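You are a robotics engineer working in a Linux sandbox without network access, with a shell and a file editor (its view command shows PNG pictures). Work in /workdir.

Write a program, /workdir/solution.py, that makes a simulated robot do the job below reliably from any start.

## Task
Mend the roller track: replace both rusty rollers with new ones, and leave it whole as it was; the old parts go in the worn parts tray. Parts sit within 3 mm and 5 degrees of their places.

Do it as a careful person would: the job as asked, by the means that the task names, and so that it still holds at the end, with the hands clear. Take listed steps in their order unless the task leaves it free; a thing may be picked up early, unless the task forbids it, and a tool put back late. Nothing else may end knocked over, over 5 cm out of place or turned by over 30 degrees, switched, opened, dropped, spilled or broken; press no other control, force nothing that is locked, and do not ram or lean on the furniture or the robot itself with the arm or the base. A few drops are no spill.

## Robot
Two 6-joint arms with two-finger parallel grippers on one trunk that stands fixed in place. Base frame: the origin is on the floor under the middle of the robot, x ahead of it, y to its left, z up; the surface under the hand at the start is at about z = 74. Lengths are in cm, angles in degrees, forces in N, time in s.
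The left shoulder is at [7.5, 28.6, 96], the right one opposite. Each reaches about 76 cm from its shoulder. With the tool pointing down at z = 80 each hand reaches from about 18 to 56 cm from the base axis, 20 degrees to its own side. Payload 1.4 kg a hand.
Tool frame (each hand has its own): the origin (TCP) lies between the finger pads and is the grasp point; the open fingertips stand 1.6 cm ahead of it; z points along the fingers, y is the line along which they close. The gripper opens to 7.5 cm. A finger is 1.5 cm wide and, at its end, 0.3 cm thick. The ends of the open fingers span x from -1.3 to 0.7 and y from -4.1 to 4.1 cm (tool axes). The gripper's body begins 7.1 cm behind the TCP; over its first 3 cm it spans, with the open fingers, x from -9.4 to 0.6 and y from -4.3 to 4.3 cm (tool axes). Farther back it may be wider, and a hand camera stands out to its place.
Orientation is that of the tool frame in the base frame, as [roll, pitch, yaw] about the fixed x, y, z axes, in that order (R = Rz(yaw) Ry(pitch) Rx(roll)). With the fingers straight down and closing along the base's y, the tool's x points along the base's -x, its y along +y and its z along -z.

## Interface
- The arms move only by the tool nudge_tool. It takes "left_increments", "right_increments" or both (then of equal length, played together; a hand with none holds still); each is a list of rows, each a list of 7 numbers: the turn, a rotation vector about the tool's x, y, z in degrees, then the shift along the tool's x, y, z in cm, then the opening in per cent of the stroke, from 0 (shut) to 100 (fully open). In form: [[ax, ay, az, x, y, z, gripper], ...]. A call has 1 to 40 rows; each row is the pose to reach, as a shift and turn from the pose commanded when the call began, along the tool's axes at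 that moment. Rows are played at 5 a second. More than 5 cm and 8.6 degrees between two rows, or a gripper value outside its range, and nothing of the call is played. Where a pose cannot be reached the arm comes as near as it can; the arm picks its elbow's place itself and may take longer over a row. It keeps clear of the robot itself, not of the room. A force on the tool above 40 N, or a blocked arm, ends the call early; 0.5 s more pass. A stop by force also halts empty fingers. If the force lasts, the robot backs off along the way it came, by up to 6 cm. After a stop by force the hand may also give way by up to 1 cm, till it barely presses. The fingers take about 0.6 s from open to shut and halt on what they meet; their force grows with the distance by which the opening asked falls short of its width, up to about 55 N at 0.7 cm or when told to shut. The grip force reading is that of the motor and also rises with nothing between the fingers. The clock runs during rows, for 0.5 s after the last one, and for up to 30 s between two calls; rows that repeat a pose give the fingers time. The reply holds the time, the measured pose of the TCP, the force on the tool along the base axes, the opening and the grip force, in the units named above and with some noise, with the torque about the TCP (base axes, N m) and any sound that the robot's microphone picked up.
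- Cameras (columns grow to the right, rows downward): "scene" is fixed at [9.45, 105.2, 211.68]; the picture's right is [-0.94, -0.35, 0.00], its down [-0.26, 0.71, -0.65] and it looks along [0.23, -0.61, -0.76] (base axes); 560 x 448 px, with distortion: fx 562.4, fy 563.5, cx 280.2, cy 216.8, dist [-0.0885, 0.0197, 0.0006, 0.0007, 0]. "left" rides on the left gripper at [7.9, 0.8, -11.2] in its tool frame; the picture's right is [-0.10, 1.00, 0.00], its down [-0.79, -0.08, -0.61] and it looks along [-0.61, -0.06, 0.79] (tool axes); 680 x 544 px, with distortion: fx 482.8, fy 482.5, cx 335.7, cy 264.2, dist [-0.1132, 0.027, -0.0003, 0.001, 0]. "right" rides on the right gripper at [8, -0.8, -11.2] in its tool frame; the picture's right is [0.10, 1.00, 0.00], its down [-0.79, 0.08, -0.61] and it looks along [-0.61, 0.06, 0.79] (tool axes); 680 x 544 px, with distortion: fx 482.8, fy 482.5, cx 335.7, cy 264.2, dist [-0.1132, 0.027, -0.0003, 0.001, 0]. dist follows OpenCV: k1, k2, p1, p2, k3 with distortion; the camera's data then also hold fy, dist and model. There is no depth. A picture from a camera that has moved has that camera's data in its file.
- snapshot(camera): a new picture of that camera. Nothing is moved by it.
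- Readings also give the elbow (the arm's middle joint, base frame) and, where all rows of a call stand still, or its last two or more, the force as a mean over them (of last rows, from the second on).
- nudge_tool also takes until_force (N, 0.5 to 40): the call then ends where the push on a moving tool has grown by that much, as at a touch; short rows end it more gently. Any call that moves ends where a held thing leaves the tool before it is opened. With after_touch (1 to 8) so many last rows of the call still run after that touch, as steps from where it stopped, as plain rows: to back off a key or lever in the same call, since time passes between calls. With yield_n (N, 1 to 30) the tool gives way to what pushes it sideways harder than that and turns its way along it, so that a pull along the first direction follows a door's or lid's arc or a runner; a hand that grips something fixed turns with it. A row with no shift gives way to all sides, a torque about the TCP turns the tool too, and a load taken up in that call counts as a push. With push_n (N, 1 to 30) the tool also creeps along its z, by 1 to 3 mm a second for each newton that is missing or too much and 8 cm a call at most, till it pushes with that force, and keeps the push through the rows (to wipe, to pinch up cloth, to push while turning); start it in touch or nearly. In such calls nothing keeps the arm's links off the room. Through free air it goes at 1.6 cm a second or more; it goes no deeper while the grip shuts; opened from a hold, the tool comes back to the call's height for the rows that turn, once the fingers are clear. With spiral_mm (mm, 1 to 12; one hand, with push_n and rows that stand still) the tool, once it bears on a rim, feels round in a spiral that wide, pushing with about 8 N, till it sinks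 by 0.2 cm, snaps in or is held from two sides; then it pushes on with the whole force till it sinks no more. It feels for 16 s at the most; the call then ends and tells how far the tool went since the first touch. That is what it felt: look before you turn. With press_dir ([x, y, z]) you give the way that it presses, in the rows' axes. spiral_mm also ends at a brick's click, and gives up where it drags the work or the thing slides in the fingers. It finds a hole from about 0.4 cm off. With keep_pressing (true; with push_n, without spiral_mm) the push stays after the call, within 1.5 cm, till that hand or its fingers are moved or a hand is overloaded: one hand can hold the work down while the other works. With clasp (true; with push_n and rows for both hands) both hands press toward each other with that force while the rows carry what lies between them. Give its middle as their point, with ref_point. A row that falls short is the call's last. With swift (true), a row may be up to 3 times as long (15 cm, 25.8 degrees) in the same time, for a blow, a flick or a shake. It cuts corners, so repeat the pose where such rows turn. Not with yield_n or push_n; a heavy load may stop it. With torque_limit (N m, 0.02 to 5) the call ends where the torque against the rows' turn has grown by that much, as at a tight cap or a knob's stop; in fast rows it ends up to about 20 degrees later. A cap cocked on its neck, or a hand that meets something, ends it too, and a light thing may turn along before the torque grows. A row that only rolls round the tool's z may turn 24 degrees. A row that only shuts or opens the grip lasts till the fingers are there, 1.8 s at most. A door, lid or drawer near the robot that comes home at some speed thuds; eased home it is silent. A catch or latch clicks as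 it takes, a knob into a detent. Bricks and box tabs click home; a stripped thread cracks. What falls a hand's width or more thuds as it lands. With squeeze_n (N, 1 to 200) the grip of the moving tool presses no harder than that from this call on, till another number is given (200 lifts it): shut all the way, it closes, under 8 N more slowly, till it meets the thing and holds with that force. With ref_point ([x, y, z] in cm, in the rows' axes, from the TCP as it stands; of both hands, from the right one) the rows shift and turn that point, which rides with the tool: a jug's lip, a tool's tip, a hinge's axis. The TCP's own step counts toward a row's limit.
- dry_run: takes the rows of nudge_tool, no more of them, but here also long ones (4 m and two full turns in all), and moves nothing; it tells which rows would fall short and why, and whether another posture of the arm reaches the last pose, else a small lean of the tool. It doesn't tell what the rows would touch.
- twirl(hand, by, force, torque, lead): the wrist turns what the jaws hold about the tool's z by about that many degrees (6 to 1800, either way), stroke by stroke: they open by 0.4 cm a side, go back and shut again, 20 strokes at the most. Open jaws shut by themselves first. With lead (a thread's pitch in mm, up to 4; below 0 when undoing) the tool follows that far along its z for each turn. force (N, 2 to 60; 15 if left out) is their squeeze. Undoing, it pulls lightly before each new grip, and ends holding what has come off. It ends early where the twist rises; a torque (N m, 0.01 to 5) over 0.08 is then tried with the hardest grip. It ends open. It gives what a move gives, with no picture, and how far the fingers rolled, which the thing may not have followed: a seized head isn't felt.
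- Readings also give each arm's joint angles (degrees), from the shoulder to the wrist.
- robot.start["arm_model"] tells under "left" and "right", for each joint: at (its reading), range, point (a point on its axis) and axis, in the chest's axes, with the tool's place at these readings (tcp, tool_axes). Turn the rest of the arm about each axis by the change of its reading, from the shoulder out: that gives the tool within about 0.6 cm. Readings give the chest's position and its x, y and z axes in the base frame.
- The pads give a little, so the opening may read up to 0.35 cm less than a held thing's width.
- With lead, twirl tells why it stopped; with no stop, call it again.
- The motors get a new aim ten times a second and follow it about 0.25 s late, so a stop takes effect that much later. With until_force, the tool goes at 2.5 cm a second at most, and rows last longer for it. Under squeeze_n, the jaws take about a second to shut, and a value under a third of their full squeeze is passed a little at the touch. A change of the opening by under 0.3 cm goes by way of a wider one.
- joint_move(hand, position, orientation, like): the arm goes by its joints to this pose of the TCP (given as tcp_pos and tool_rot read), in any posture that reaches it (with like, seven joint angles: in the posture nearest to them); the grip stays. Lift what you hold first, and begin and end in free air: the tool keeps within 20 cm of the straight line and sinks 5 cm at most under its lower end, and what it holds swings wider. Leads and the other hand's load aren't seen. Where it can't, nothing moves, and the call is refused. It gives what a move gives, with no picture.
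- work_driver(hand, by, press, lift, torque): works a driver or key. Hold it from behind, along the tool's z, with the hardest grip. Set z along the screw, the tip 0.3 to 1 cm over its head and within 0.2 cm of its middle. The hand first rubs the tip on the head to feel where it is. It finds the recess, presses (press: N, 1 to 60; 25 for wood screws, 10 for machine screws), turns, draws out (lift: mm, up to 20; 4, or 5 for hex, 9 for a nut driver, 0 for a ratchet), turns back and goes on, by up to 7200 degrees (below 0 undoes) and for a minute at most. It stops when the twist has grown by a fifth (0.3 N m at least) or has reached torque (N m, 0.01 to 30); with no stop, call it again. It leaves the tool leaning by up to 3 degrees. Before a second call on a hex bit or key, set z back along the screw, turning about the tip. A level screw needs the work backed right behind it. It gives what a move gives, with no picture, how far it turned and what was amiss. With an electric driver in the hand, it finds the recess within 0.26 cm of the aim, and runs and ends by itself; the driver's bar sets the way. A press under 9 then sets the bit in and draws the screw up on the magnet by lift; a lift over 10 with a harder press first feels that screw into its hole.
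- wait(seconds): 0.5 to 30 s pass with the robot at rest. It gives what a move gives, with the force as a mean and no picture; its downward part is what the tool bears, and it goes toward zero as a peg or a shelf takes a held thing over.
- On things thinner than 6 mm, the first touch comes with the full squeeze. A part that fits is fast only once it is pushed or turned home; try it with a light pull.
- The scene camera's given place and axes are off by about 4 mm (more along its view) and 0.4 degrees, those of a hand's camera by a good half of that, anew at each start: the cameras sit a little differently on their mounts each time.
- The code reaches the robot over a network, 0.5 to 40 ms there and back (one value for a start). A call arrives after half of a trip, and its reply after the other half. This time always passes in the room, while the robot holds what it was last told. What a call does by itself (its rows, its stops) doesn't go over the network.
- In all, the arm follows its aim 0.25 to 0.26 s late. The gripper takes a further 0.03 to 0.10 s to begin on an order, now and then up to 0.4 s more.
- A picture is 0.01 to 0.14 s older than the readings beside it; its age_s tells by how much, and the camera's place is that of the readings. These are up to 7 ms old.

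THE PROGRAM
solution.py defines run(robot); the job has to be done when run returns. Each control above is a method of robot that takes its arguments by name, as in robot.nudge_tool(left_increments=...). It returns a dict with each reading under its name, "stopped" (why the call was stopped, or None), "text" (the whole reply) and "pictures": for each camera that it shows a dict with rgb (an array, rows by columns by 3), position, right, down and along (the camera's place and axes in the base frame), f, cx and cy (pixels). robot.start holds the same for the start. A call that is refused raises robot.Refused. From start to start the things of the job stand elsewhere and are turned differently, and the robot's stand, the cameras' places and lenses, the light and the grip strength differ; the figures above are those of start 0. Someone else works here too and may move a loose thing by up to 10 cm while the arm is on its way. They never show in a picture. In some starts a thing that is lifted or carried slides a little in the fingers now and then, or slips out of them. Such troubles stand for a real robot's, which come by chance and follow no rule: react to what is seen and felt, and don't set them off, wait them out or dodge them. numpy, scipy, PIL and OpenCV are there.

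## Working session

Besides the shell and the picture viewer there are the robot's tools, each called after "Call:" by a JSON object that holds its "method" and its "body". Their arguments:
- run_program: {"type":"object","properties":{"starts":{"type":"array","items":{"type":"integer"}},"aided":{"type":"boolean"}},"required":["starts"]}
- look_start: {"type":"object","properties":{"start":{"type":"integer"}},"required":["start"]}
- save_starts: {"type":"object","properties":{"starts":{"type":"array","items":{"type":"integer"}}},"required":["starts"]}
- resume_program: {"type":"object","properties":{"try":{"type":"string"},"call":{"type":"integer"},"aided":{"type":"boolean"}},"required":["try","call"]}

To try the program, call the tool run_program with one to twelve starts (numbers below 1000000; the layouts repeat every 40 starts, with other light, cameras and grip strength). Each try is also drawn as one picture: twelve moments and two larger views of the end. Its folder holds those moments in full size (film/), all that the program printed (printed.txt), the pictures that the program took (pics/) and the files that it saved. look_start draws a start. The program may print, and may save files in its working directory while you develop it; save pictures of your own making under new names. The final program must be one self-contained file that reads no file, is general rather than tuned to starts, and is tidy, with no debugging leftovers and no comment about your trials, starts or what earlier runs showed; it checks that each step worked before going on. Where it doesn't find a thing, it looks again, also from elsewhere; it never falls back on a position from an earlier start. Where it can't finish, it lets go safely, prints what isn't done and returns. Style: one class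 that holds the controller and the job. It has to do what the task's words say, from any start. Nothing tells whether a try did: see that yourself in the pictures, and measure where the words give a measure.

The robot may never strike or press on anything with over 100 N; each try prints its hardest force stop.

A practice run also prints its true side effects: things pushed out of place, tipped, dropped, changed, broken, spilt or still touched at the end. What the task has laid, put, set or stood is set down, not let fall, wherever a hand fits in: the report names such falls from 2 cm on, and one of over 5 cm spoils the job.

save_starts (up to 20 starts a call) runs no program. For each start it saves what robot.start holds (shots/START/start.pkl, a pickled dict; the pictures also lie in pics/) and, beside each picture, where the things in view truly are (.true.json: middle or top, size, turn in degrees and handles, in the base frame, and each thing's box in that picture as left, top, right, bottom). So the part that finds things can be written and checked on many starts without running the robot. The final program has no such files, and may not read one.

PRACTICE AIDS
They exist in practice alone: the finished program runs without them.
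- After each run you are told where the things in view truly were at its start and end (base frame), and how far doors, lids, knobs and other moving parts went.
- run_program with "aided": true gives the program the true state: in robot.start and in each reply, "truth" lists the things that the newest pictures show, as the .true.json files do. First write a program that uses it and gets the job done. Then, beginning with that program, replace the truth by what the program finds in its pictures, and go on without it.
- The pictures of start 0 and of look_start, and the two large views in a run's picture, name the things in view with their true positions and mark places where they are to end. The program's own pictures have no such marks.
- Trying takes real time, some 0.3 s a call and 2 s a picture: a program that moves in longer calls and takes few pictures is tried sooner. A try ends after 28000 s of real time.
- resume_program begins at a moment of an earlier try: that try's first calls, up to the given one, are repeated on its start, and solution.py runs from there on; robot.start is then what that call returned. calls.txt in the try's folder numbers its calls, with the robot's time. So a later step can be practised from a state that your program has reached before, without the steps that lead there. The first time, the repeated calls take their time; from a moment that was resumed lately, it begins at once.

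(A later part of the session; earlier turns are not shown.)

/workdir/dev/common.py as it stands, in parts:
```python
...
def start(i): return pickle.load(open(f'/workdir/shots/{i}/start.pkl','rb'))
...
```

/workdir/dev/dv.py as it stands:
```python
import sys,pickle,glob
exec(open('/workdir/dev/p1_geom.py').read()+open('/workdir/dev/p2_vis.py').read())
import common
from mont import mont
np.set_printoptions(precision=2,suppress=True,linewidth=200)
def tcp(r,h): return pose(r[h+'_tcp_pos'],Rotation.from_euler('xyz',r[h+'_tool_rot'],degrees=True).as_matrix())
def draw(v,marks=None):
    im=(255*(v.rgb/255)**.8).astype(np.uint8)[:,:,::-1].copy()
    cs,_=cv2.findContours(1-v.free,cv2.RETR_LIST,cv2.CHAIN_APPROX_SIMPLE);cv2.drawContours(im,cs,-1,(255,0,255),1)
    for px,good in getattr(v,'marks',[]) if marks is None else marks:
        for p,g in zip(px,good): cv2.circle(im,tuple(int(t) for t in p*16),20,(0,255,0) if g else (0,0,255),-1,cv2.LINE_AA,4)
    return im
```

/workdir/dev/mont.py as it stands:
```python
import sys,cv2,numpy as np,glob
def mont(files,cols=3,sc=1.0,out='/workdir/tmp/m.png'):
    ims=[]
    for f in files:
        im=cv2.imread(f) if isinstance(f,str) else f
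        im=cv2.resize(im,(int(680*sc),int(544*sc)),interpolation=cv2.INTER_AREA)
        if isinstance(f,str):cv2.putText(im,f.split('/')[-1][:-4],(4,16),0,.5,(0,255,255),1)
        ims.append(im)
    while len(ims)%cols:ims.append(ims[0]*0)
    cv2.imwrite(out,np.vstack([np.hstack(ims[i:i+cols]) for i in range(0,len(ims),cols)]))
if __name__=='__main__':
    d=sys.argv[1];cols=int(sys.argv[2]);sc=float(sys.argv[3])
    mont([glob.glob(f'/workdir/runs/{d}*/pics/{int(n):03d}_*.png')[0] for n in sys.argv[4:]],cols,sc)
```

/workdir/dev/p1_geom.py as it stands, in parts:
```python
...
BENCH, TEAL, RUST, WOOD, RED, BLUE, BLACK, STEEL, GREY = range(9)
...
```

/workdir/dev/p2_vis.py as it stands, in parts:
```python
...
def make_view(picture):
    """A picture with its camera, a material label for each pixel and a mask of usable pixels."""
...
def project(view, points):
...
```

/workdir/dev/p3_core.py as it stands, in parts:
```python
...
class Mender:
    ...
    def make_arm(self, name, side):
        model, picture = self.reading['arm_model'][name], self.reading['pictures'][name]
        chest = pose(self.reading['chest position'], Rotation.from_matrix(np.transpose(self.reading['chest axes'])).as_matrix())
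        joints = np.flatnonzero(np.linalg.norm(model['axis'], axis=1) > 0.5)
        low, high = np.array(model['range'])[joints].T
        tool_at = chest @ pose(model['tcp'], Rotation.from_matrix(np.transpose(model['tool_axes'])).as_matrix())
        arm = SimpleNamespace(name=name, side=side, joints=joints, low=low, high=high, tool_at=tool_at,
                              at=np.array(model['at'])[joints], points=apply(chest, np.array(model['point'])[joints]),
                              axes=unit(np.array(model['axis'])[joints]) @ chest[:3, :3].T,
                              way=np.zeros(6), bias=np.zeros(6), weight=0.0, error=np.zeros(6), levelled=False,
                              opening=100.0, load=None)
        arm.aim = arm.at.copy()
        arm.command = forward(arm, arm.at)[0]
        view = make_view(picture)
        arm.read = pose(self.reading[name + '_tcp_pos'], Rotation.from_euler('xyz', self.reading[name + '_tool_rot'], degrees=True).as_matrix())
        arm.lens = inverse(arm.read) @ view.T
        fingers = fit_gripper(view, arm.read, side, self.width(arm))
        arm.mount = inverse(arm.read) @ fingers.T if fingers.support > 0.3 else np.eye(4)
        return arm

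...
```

```bash
cd /workdir/runs/006_start0; cut -c1-200 printed.txt | head -125 | grep -v '^sight' ; ls
```

```text
move left at [27.12 40.11 98.03] off [ 0.12  0.11  0.03 -0.03 -0.1   0.11] lag [ 0.17 -0.26  0.31  0.03  0.07  0.05] F [-1.5, -0.6, -1.0] w 7.5 t 3.8
move right at [40.36 -9.21 88.22] off [-0.01 -0.06 -0.13  0.1   0.29 -0.16] lag [ 0.17 -0.16 -0.08  0.04  0.22 -0.04] F [0.0, -0.3, 1.9] w 7.5 t 8.8
move right at [40.05 -7.96 83.25] off [-0.1  -0.04 -0.1  -0.12  0.19  0.21] lag [-0.02 -0.09 -0.09 -0.11  0.03  0.2 ] F [0.0, -0.7, 0.8] w 4.51 t 10.6
move right at [40.5  -6.66 81.11] off [ 0.49  0.98  0.76  1.99 -1.08  0.25] lag [-0.35  0.5   0.73  0.83  1.09 -0.36] F [0.2, 0.6, 2.4] w 4.51 t 12.3
move right at [40.72 -6.88 80.94] off [ 0.56  1.05  0.59  2.07 -1.44  0.79] lag [-0.41  0.34  0.52  1.37  1.09  0.17] F [-1.2, 2.0, 2.6] w 4.51 t 13.4
in hand [1.37 0.1  0.36 0.55 1.58 1.28]
move right at [39.23 -7.6  84.14] off [-0.96 -0.75 -1.05 -2.04  2.13 -0.2 ] lag [-0.08 -0.78 -0.94 -1.11 -0.69 -0.14] F [0.1, 0.4, -2.1] w 1.82 t 16.7
move right at [39.7  -7.35 84.78] off [-0.49 -0.5  -0.41 -1.42  1.12 -0.21] lag [-0.03 -0.32 -0.2  -1.14 -0.67 -0.11] F [0.0, 0.0, -2.0] w 1.82 t 17.7
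move right at [39.93 -7.17 84.9 ] off [-0.26 -0.31 -0.28 -0.91  0.77 -0.17] lag [ 0.02 -0.34  0.03 -0.79 -0.4  -0.07] F [-0.3, 0.0, -3.0] w 1.82 t 18.6
bias change [-0.04 -0.72 -0.55 -1.52 -0.88 -0.16] [ 0.   -0.68 -0.47 -0.07 -0.03 -0.  ]
load [ 0.49  0.11 -0.55 -0.22  0.93  0.99] sup 0.68 41 sig [0.31 0.03 0.16 0.96 0.45 0.14]
move right at [34.09 -6.45 78.83] off [ 0.22 -0.39 -0.08 -0.31 -0.29 -0.28] lag [ 0.51  0.03 -0.26  0.17 -0.32  0.33] F [0.0, 0.3, -0.7] w 1.82 t 20.8
move right at [33.47 -7.01 77.54] off [-0.41 -0.95  0.63 -1.94  0.7  -0.42] lag [ 0.26  1.55 -0.07 -3.24 -1.1   0.09] F [-1.9, -2.7, 11.1] w 1.82 t 22.4
move right at [33.37 -7.07 86.28] off [-0.51 -1.   -0.62 -2.23  0.79 -0.27] lag [ 0.14 -0.07 -1.01 -0.96 -1.27  0.15] F [0.3, -0.2, -1.0] w 4.51 t 25.0
move right at [ 48.57 -14.93  82.53] off [-0.28 -0.53 -0.57 -1.    0.65 -0.61] lag [ 0.2  -0.42 -0.46 -0.12 -0.77 -0.01] F [-1.1, 0.7, -0.3] w 6.02 t 30.0
move right at [ 49.3  -15.74  77.94] off [-0.2  -0.36 -0.16 -0.48  0.74 -0.63] lag [ 0.22 -0.11  0.15 -0.96 -0.36 -0.28] F [-0.1, -0.7, 1.1] w 6.02 t 32.1
move right at [ 49.33 -15.73  77.92] off [-0.25 -0.32 -0.18 -0.34  0.61 -0.33] lag [ 0.21  0.01 -0.21 -0.51 -0.14 -0.06] F [-1.3, -1.0, 1.4] w 6.02 t 33.3
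in hand [-0.33  0.01 -0.05  0.27 -0.67  0.18]
move right at [ 49.2  -15.48  79.59] off [-0.27 -0.06 -0.7  -0.5   0.82 -0.  ] lag [-0.12 -0.9  -0.03 -0.02 -0.24 -0.05] F [-2.2, -0.5, -1.3] w 3.92 t 37.6
load [-0.01  0.   -0.01  0.    1.12  0.34] sup 0.53 27 sig [0.05 0.02 0.02 0.01 0.13 0.15]
tilted tip [ 6.66  8.82  3.75 13.1   0.12]
move right at [ 46.88 -15.44  79.94] off [-0.47 -0.02 -0.77 -0.25  1.33  0.57] lag [-0.09 -0.95 -0.15 -0.19  0.33  0.41] F [2.3, 1.1, -3.4] w 3.92 t 39.8
load [ 0.01 -0.    0.    0.    0.04  0.01] sup 0.46 23 sig [0.06 0.02 0.03 0.01 0.14 0.15]
out tip [ 6.9   6.41  3.46 14.21  0.36]
move right at [ 46.89 -15.14  82.39] off [-0.53 -0.04 -0.81 -0.23  1.38  0.34] lag [-0.08 -0.81 -0.45 -0.1   0.32  0.19] F [-3.0, -1.5, -3.5] w 3.92 t 41.3
move right at [ 47.05 -15.07  82.78] off [-0.37  0.03 -0.43 -0.05  1.08  0.1 ] lag [-0.07 -0.54  0.   -0.5   0.32 -0.05] F [0.7, 0.0, -3.1] w 3.92 t 42.3
bias change [-0.07 -0.67 -0.22 -0.3   0.32  0.07] [ 0.   -0.73 -0.47 -0.07  0.    0.  ]
load [ 0.03 -0.    0.01  0.   -0.   -0.01] sup 0.52 26 sig [0.04 0.02 0.02 0.01 0.12 0.15]
up tip [ 6.55  6.54  6.36 14.06  0.1 ]
move right at [ 47.73 -15.17  80.19] off [-0.01 -0.05 -0.05 -0.14  0.14 -0.2 ] lag [ 0.02 -0.14  0.15 -0.2  -0.13 -0.15] F [-0.9, -0.8, -1.9] w 3.92 t 44.4
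load [ 0.02 -0.    0.01 -0.   -0.01  0.01] sup 0.48 24 sig [0.08 0.02 0.03 0.01 0.15 0.14]
before tip [ 6.39  7.18  4.1  13.13  0.15]
move right at [ 47.78 -15.32  80.15] off [-0.03  0.04 -0.07 -0.07  0.09  0.16] lag [-0.08 -0.13  0.07 -0.04 -0.02  0.09] F [0.0, 1.2, -0.6] w 3.92 t 45.8
load [-0.04  0.   -0.02  0.    0.07  0.02] sup 0.54 27 sig [0.06 0.02 0.02 0.01 0.13 0.14]
before tip [ 6.52  7.24  3.93 13.15  0.17]
move right at [ 47.59 -15.58  79.93] off [-0.22 -0.19 -0.31 -0.12  0.3   0.03] lag [ 0.14 -0.07 -0.63  0.39  0.04  0.16] F [1.2, 0.0, -2.7] w 3.92 t 47.1
load [-0.02  0.   -0.01  0.    0.01  0.01] sup 0.46 23 sig [0.06 0.02 0.03 0.01 0.14 0.14]
before tip [ 6.78  7.06  3.6  13.3   0.09]
move right at [ 49.42 -15.39  80.15] off [-0.07 -0.03 -0.01 -0.19 -0.06 -0.01] lag [-0.07  0.14 -0.27  0.13 -0.22 -0.02] F [-1.5, -1.2, -2.8] w 3.92 t 49.3
load [-0.    0.   -0.   -0.    0.02  0.01] sup 0.52 26 sig [0.06 0.02 0.03 0.01 0.16 0.14]
pushed tip [ 6.58  8.99  3.94 13.18 -0.05]
move right at [ 49.24 -15.2   78.34] off [0.01 0.25 0.43 0.38 0.29 0.21] lag [-0.11  0.43  0.64 -1.23  0.45 -0.12] F [2.1, 0.2, 0.7] w 3.92 t 52.4
load [ 0.04 -0.01  0.01 -0.   -0.13  0.09] sup 0.60 29 sig [0.06 0.02 0.03 0.01 0.14 0.14]
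down tip [6.58 8.97 3.79 0.18 0.2 ]
move right at [ 49.25 -15.27  83.56] off [ 0.03  0.18  0.08  0.13 -0.2   0.47] lag [-0.15  0.09 -0.04  0.23  0.19  0.27] F [0.2, -0.5, -0.9] w 6.02 t 55.3
move right at [49.44 -1.94 82.97] off [ 0.02  0.04 -0.13  0.06  0.02 -0.03] lag [-0.   -0.2   0.04  0.16  0.04 -0.06] F [0.3, -0.7, -0.3] w 6.02 t 58.0
move right at [49.6  -1.68 78.12] off [ 0.03 -0.05  0.02 -0.09 -0.22  0.08] lag [ 0.01  0.1  -0.23  0.31 -0.14  0.18] F [-0.4, 0.0, 1.7] w 6.02 t 60.1
move right at [49.71 -1.8  78.23] off [ 0.07  0.03  0.13 -0.   -0.11 -0.05] lag [-0.01  0.04  0.21 -0.16 -0.09 -0.02] F [-0.4, 0.4, 0.0] w 6.02 t 61.2
in hand [ 0.01 -0.03  0.05  0.14 -0.12  0.01]
move right at [49.76 -1.89 79.88] off [-0.06 -0.08 -0.6  -0.26  0.38 -0.24] lag [ 0.03 -0.72  0.01  0.21 -0.06 -0.2 ] F [-2.8, -1.7, -1.9] w 3.92 t 65.6
load [-0.02 -0.04 -0.03 -0.    0.18 -0.04] sup 0.58 30 sig [0.07 0.02 0.03 0.01 0.15 0.15]
tilted tip [-6.56  8.9   3.74 13.18 -0.47]
move right at [47.31 -2.21 79.92] off [-0.49 -0.31 -1.   -0.84  1.54 -0.09] lag [ 0.04 -1.12 -0.04 -0.6   0.17 -0.08] F [3.6, 3.3, -2.6] w 3.92 t 67.7
load [ 0.   -0.    0.    0.    0.01  0.02] sup 0.60 31 sig [0.04 0.02 0.02 0.01 0.12 0.13]
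out tip [-5.82  6.51  3.13 14.72 -0.69]
move right at [47.24 -1.87 82.34] off [-0.46 -0.3  -1.08 -0.7   1.77 -0.27] lag [ 0.13 -1.24  0.04 -0.69  0.4  -0.23] F [1.0, -0.3, -3.0] w 3.92 t 69.3
move right at [47.37 -1.56 83.06] off [-0.33  0.02 -0.36 -0.6   0.78 -0.01] lag [-0.26 -0.59  0.38 -0.82 -0.12 -0.23] F [2.6, 1.0, -3.1] w 3.92 t 70.2
bias change [-0.06 -0.92  0.21 -0.76  0.14 -0.23] [ 0.   -0.84 -0.5  -0.07  0.01  0.  ]
load [-0.    0.   -0.   -0.   -0.02 -0.  ] sup 0.69 36 sig [0.04 0.01 0.02 0.01 0.11 0.13]
up tip [-6.66  6.59  6.46 13.88 -0.07]
move right at [47.92 -1.77 80.2 ] off [-0.09 -0.15 -0.27 -0.22  0.37 -0.19] lag [ 0.09 -0.25 -0.09 -0.11  0.   -0.1 ] F [-0.6, 0.8, -1.6] w 3.92 t 72.4
load [-0.03  0.   -0.01 -0.    0.07 -0.01] sup 0.54 28 sig [0.08 0.02 0.03 0.01 0.17 0.14]
before tip [-6.66  7.08  3.9  13.06  0.06]
move right at [48.   -2.04 80.35] off [-0.08 -0.2  -0.14 -0.16  0.15 -0.  ] lag [ 0.13  0.11 -0.49  0.18 -0.01  0.14] F [-1.9, -1.9, -2.0] w 3.92 t 73.7
load [ 0.01 -0.    0.    0.   -0.02  0.  ] sup 0.65 34 sig [0.06 0.02 0.03 0.01 0.14 0.13]
before tip [-6.43  7.16  3.85 13.26 -0.01]
move right at [48.04 -2.01 80.38] off [-0.06 -0.15 -0.1  -0.21  0.24 -0.01] lag [ 0.1  -0.05 -0.1  -0.15 -0.01  0.1 ] F [-3.2, -0.9, -2.4] w 3.92 t 75.0
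load [ 0.01 -0.    0.   -0.   -0.01 -0.  ] sup 0.62 32 sig [0.06 0.02 0.03 0.01 0.14 0.13]
before tip [-6.45  7.19  3.86 13.23 -0.01]
move right at [49.65 -1.87 80.24] off [-0.15 -0.03 -0.13 -0.03 -0.06 -0.22] lag [-0.09  0.28 -0.84  0.54 -0.15 -0.28] F [-2.8, -0.9, -2.0] w 3.92 t 77.2
load [-0.03  0.   -0.01  0.    0.04  0.03] sup 0.48 25 sig [0.08 0.02 0.03 0.01 0.17 0.15]
pushed tip [-6.65  8.82  3.77 12.98 -0.04]
move right at [49.67 -1.64 78.53] off [ 0.1   0.24  0.34  0.22 -0.24  0.01] lag [-0.15  0.16  0.49 -0.36 -0.04 -0.15] F [2.7, 1.8, 0.5] w 3.92 t 80.3
load [ 0.03 -0.01  0.01  0.    0.09  0.03] sup 0.44 23 sig [0.05 0.02 0.02 0.01 0.14 0.15]
down tip [-6.6   9.22  3.83 -0.21 -0.13]
move right at [49.57 -1.88 83.86] off [ 0.    0.    0.   -0.02 -0.04  0.04] lag [-0.01  0.01 -0.03  0.05 -0.02  0.05] F [0.1, -0.5, -0.8] w 6.02 t 83.2
move right at [34.84 -8.15 82.65] off [ 0.24  0.15 -0.08  0.26  0.1  -0.09] lag [ 0.15 -0.58  0.57  0.08  0.28  0.  ] F [-1.1, -0.2, 0.2] w 5.21 t 88.3
lying [-0.98 -1.06 -0.06  0.03  0.08 -0.34] 0.8058252427184466
move right at [33.51 -7.31 75.87] off [-0.04  0.02  0.2   0.08 -0.01  0.04] lag [-0.04  0.4  -0.04 -0.31  0.05 -0.01] F [0.2, -1.1, 4.0] w 5.21 t 91.1
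move right at [33.62 -7.49 83.66] off [-0.22 -0.18 -0.38 -0.63  0.62 -0.07] lag [-0.06 -0.54 -0.12 -0.19 -0.16 -0.12] F [0.6, 0.7, -1.3] w 1.85 t 93.5
move right at [39.74 -7.44 83.85] off [-0.27 -0.05 -0.19 -0.44  0.43 -0.25] lag [-0.22 -0.11 -0.23 -0.14 -0.25 -0.45] F [-1.5, 0.0, -1.7] w 1.85 t 94.9
load [ 0.06 -0.09  0.03  0.14  0.62  0.17] sup 0.87 45 sig [0.27 0.02 0.06 0.97 0.49 0.12]
high holes [-0.26 -0.27  3.17] [-0.27 -0.47  3.62] [-0.77 -1.28 -0.58]
move right at [40.21 -7.74 82.32] off [ 0.15 -0.02  0.01 -0.09  0.11  0.14] lag [ 0.13 -0.35  0.6  -0.47  0.04  0.28] F [0.0, -1.1, -0.6] w 1.85 t 96.8
load [ 0.02  0.02  0.1  -0.08 -0.58  0.14] sup 0.83 44 sig [0.27 0.02 0.06 0.97 0.46 0.11]
over holes [0.02 0.06 1.81] [0.01 0.19 1.99] [-0.36 -0.53  0.36]
move right at [40.21 -7.67 82.24] off [ 0.14  0.03  0.02 -0.13 -0.12  0.08] lag [-0.01 -0.2   0.39 -0.17 -0.16  0.1 ] F [1.3, 0.6, -1.2] w 1.85 t 98.2
load [ 0.04 -0.02 -0.09  0.01  0.62 -0.13] sup 0.79 41 sig [0.28 0.02 0.06 0.97 0.5  0.12]
over holes [-0.01  0.08  1.72] [-0.01  0.08  1.53] [-0.04  0.56  0.  ]
move right at [39.86 -7.68 82.08] off [-0.23 -0.03 -0.23 -0.03  0.45  0.09] lag [-0.04 -0.15 -0.3   0.04  0.21  0.01] F [-0.2, -0.7, -1.0] w 1.85 t 99.5
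load [ 0.04 -0.   -0.03 -0.03  0.24 -0.02] sup 0.84 43 sig [0.27 0.02 0.06 0.97 0.49 0.12]
calls.txt
film
film.png
log.pkl
pics
printed.txt
solution.py
v001.jpg
v002.jpg
v003.jpg
v004.jpg
v005.jpg
v006.jpg
v007.jpg
v008.jpg
v009.jpg
v010.jpg
v011.jpg
v012.jpg
v013.jpg
v014.jpg
v015.jpg
v016.jpg
v017.jpg
v018.jpg
v019.jpg
v020.jpg
v021.jpg
v022.jpg
v023.jpg
v024.jpg
v025.jpg
v026.jpg
v027.jpg
v028.jpg
v029.jpg
v030.jpg
v031.jpg
v032.jpg
v033.jpg
v034.jpg
v035.jpg
v036.jpg
v037.jpg
```

```bash
cd /workdir/dev; cat > mv.py <<'E'
import sys,glob
from mont import mont
d=glob.glob(f'/workdir/runs/{sys.argv[1]}*')[0]
mont([f'{d}/v{int(n):03d}.jpg' for n in sys.argv[4:]],int(sys.argv[2]),float(sys.argv[3]))
E
python3 mv.py 006 3 .9 1 3 5 11 30 33; grep '^sight' ../runs/006_start0/printed.txt | head -12
```

```text
sight right 1 [-0.21  1.24 -0.17  1.92 -2.51  0.93] sup 0.78 355 sig [0.02 0.03 0.05 0.14 0.12 0.06]
sight right 2 [-0.15  0.27  0.1   0.04  0.05  0.26] sup 0.71 252 sig [0.01 0.03 0.04 0.13 0.1  0.05]
sight right 3 [ 0.15 -0.28  0.14 -0.54  0.18  0.11] sup 0.57 172 sig [0.01 0.03 0.04 0.15 0.11 0.05]
sight right 4 [-0.04 -0.05 -0.28  0.52 -0.19 -0.67] sup 0.57 125 sig [0.01 0.03 0.04 0.14 0.12 0.07]
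sight right 5 [-0.05  0.23  0.1   0.43 -0.43  0.05] sup 0.55 123 sig [0.02 0.06 0.09 0.2  0.22 0.11]
sight right 6 [ 0.65 -0.97  0.37 -1.42  0.04  0.15] sup 0.77 302 sig [0.02 0.01 0.01 0.05 0.07 0.06]
sight right 7 [ 0.08 -0.03 -0.01 -0.12  0.23  0.1 ] sup 0.71 178 sig [0.02 0.01 0.01 0.05 0.05 0.06]
sight right 8 [ 0.03  0.01  0.05  0.03  0.03 -0.03] sup 0.76 192 sig [0.02 0.01 0.01 0.04 0.05 0.05]
sight right 9 [-0.16 -0.01 -0.4   0.41 -0.32  0.12] sup 0.75 186 sig [0.01 0.01 0.01 0.06 0.08 0.06]
sight right 10 [ 0.05  0.32  0.07 -0.02  0.11  0.24] sup 0.64 194 sig [0.01 0.01 0.01 0.07 0.07 0.05]
sight right 11 [-0.01 -0.02  0.03  0.08  0.04  0.01] sup 0.70 241 sig [0.01 0.01 0.01 0.07 0.08 0.05]
sight right 12 [ 0.05 -0.24 -0.14 -0.06  0.06 -0.25] sup 0.70 215 sig [0.01 0.01 0.01 0.06 0.07 0.06]
```

View /workdir/tmp/m.png

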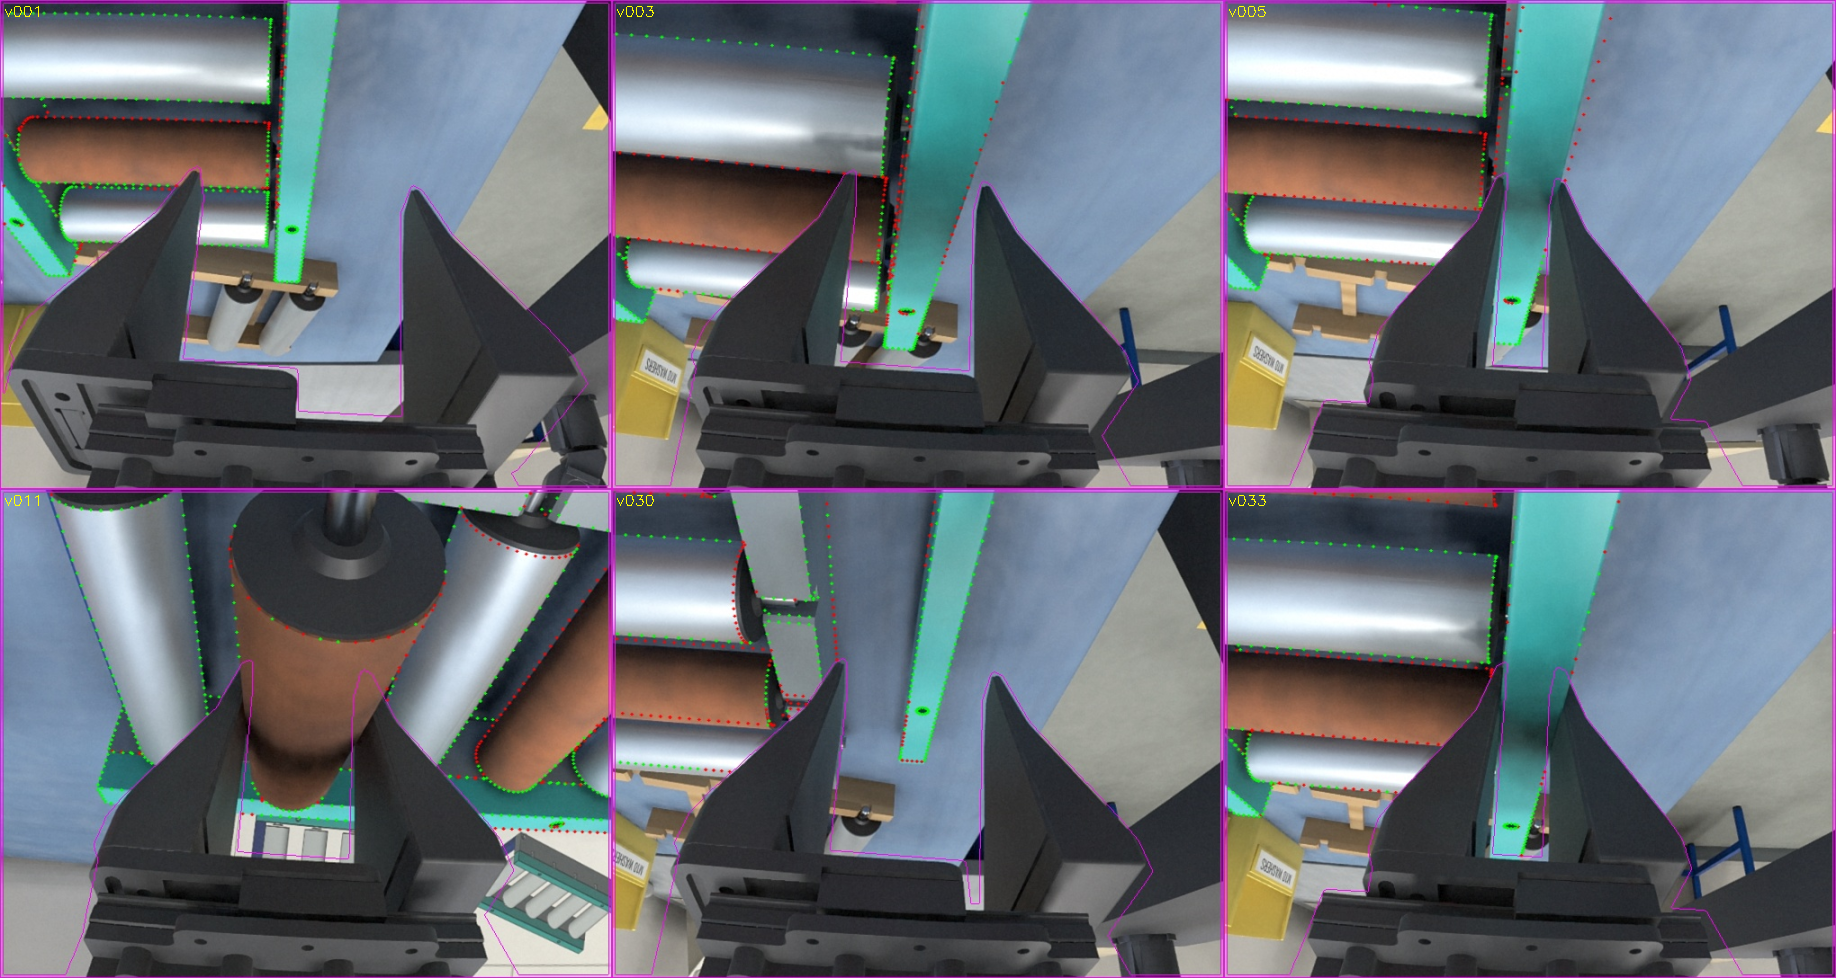

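```bash
cd /workdir/dev; cat > t7.py <<'E'
from dv import *
ims=[]
xx,yy=np.meshgrid(np.arange(95,5,-.4),np.arange(75,-75,-.4),indexing='ij')
for i in range(0,40,2):
    s=common.start(i);v=make_view(s['pictures']['scene'])
    px=project(v,np.stack([xx,yy,xx*0+74],-1)).astype(np.float32)
    im=cv2.remap(v.rgb,px,None,cv2.INTER_LINEAR).astype(np.uint8)[:,:,::-1].copy();cv2.putText(im,str(i),(3,14),0,.5,(0,255,255));ims.append(im)
cv2.imwrite('/workdir/tmp/m.png',np.vstack([np.hstack(ims[k:k+5]) for k in range(0,20,5)]))
E
python3 t7.py
```

```text
(no output)
```

View /workdir/tmp/m.png

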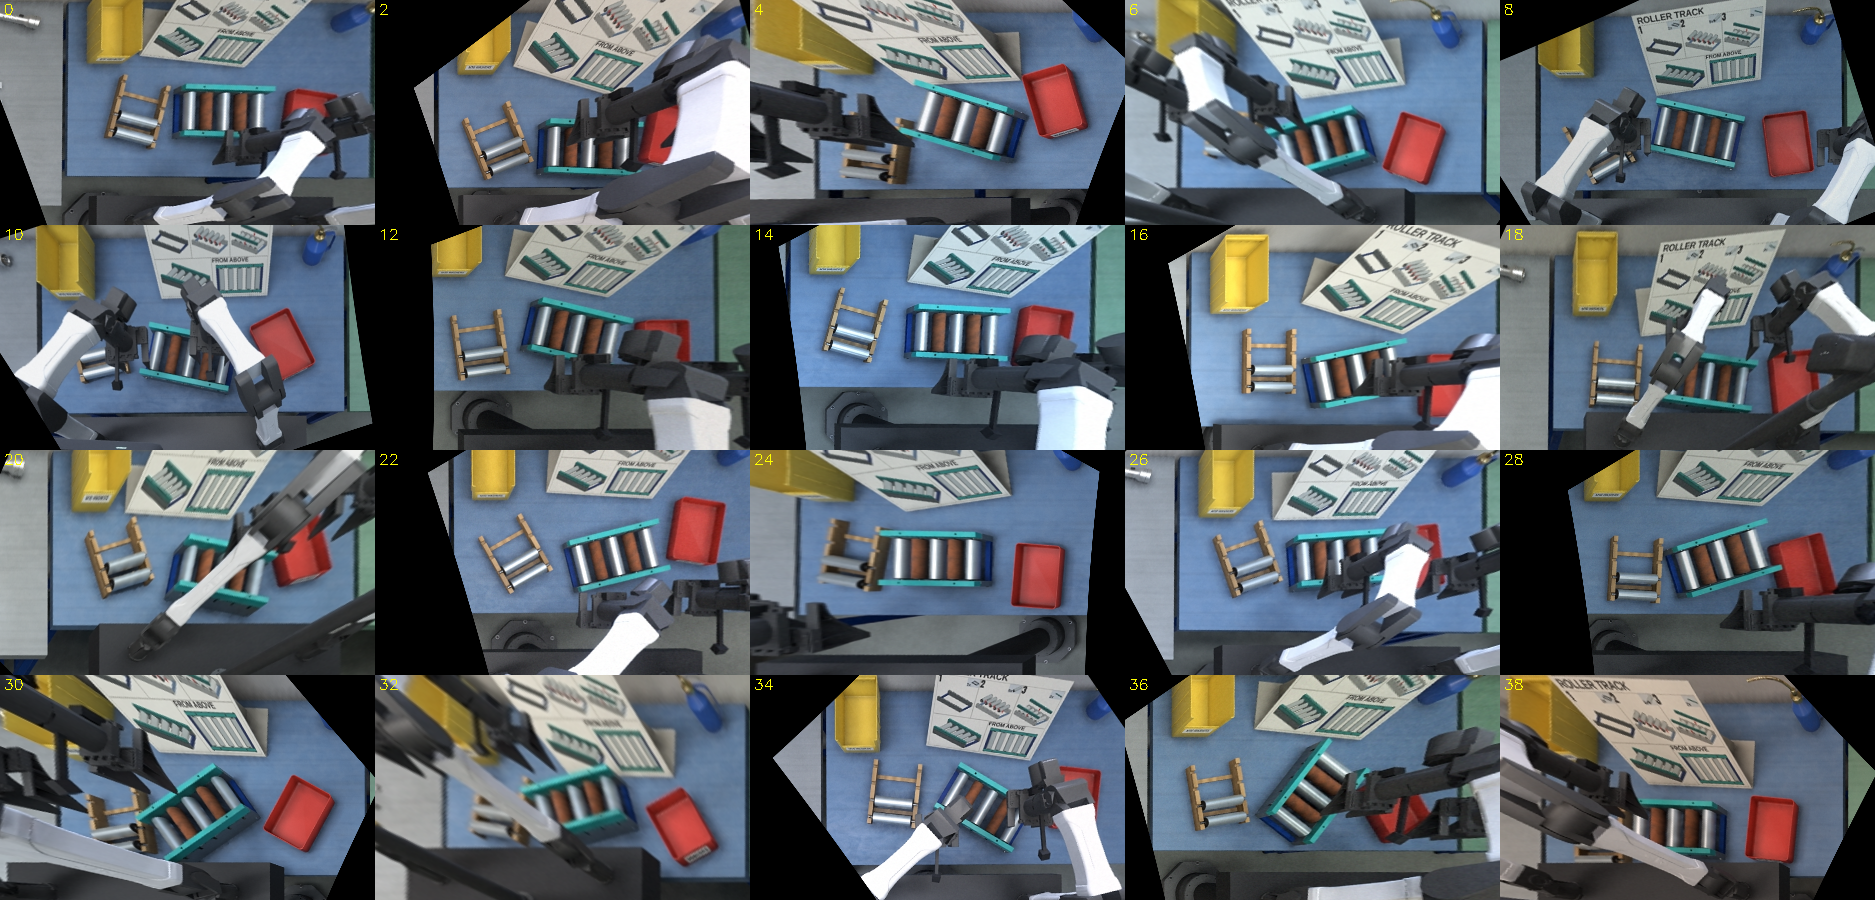

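```bash
cd /workdir/dev; cat > t8.py <<'E'
from dv import *
L=[]
for i in range(40):
    s=common.start(i);v=make_view(s['pictures']['right']);L.append(((v.label==RED).sum(),i))
L.sort(reverse=True);print(L[:6])
mont([f'/workdir/shots/{i}/pics/000_right.png' for _,i in L[:2]]+[f'/workdir/shots/{i}/pics/000_left.png' for i in (2,12)],2,1)
E
python3 t8.py
```

```text
[(np.int64(55276), 8), (np.int64(41693), 37), (np.int64(41043), 35), (np.int64(37044), 25), (np.int64(34833), 27), (np.int64(34791), 28)]
```

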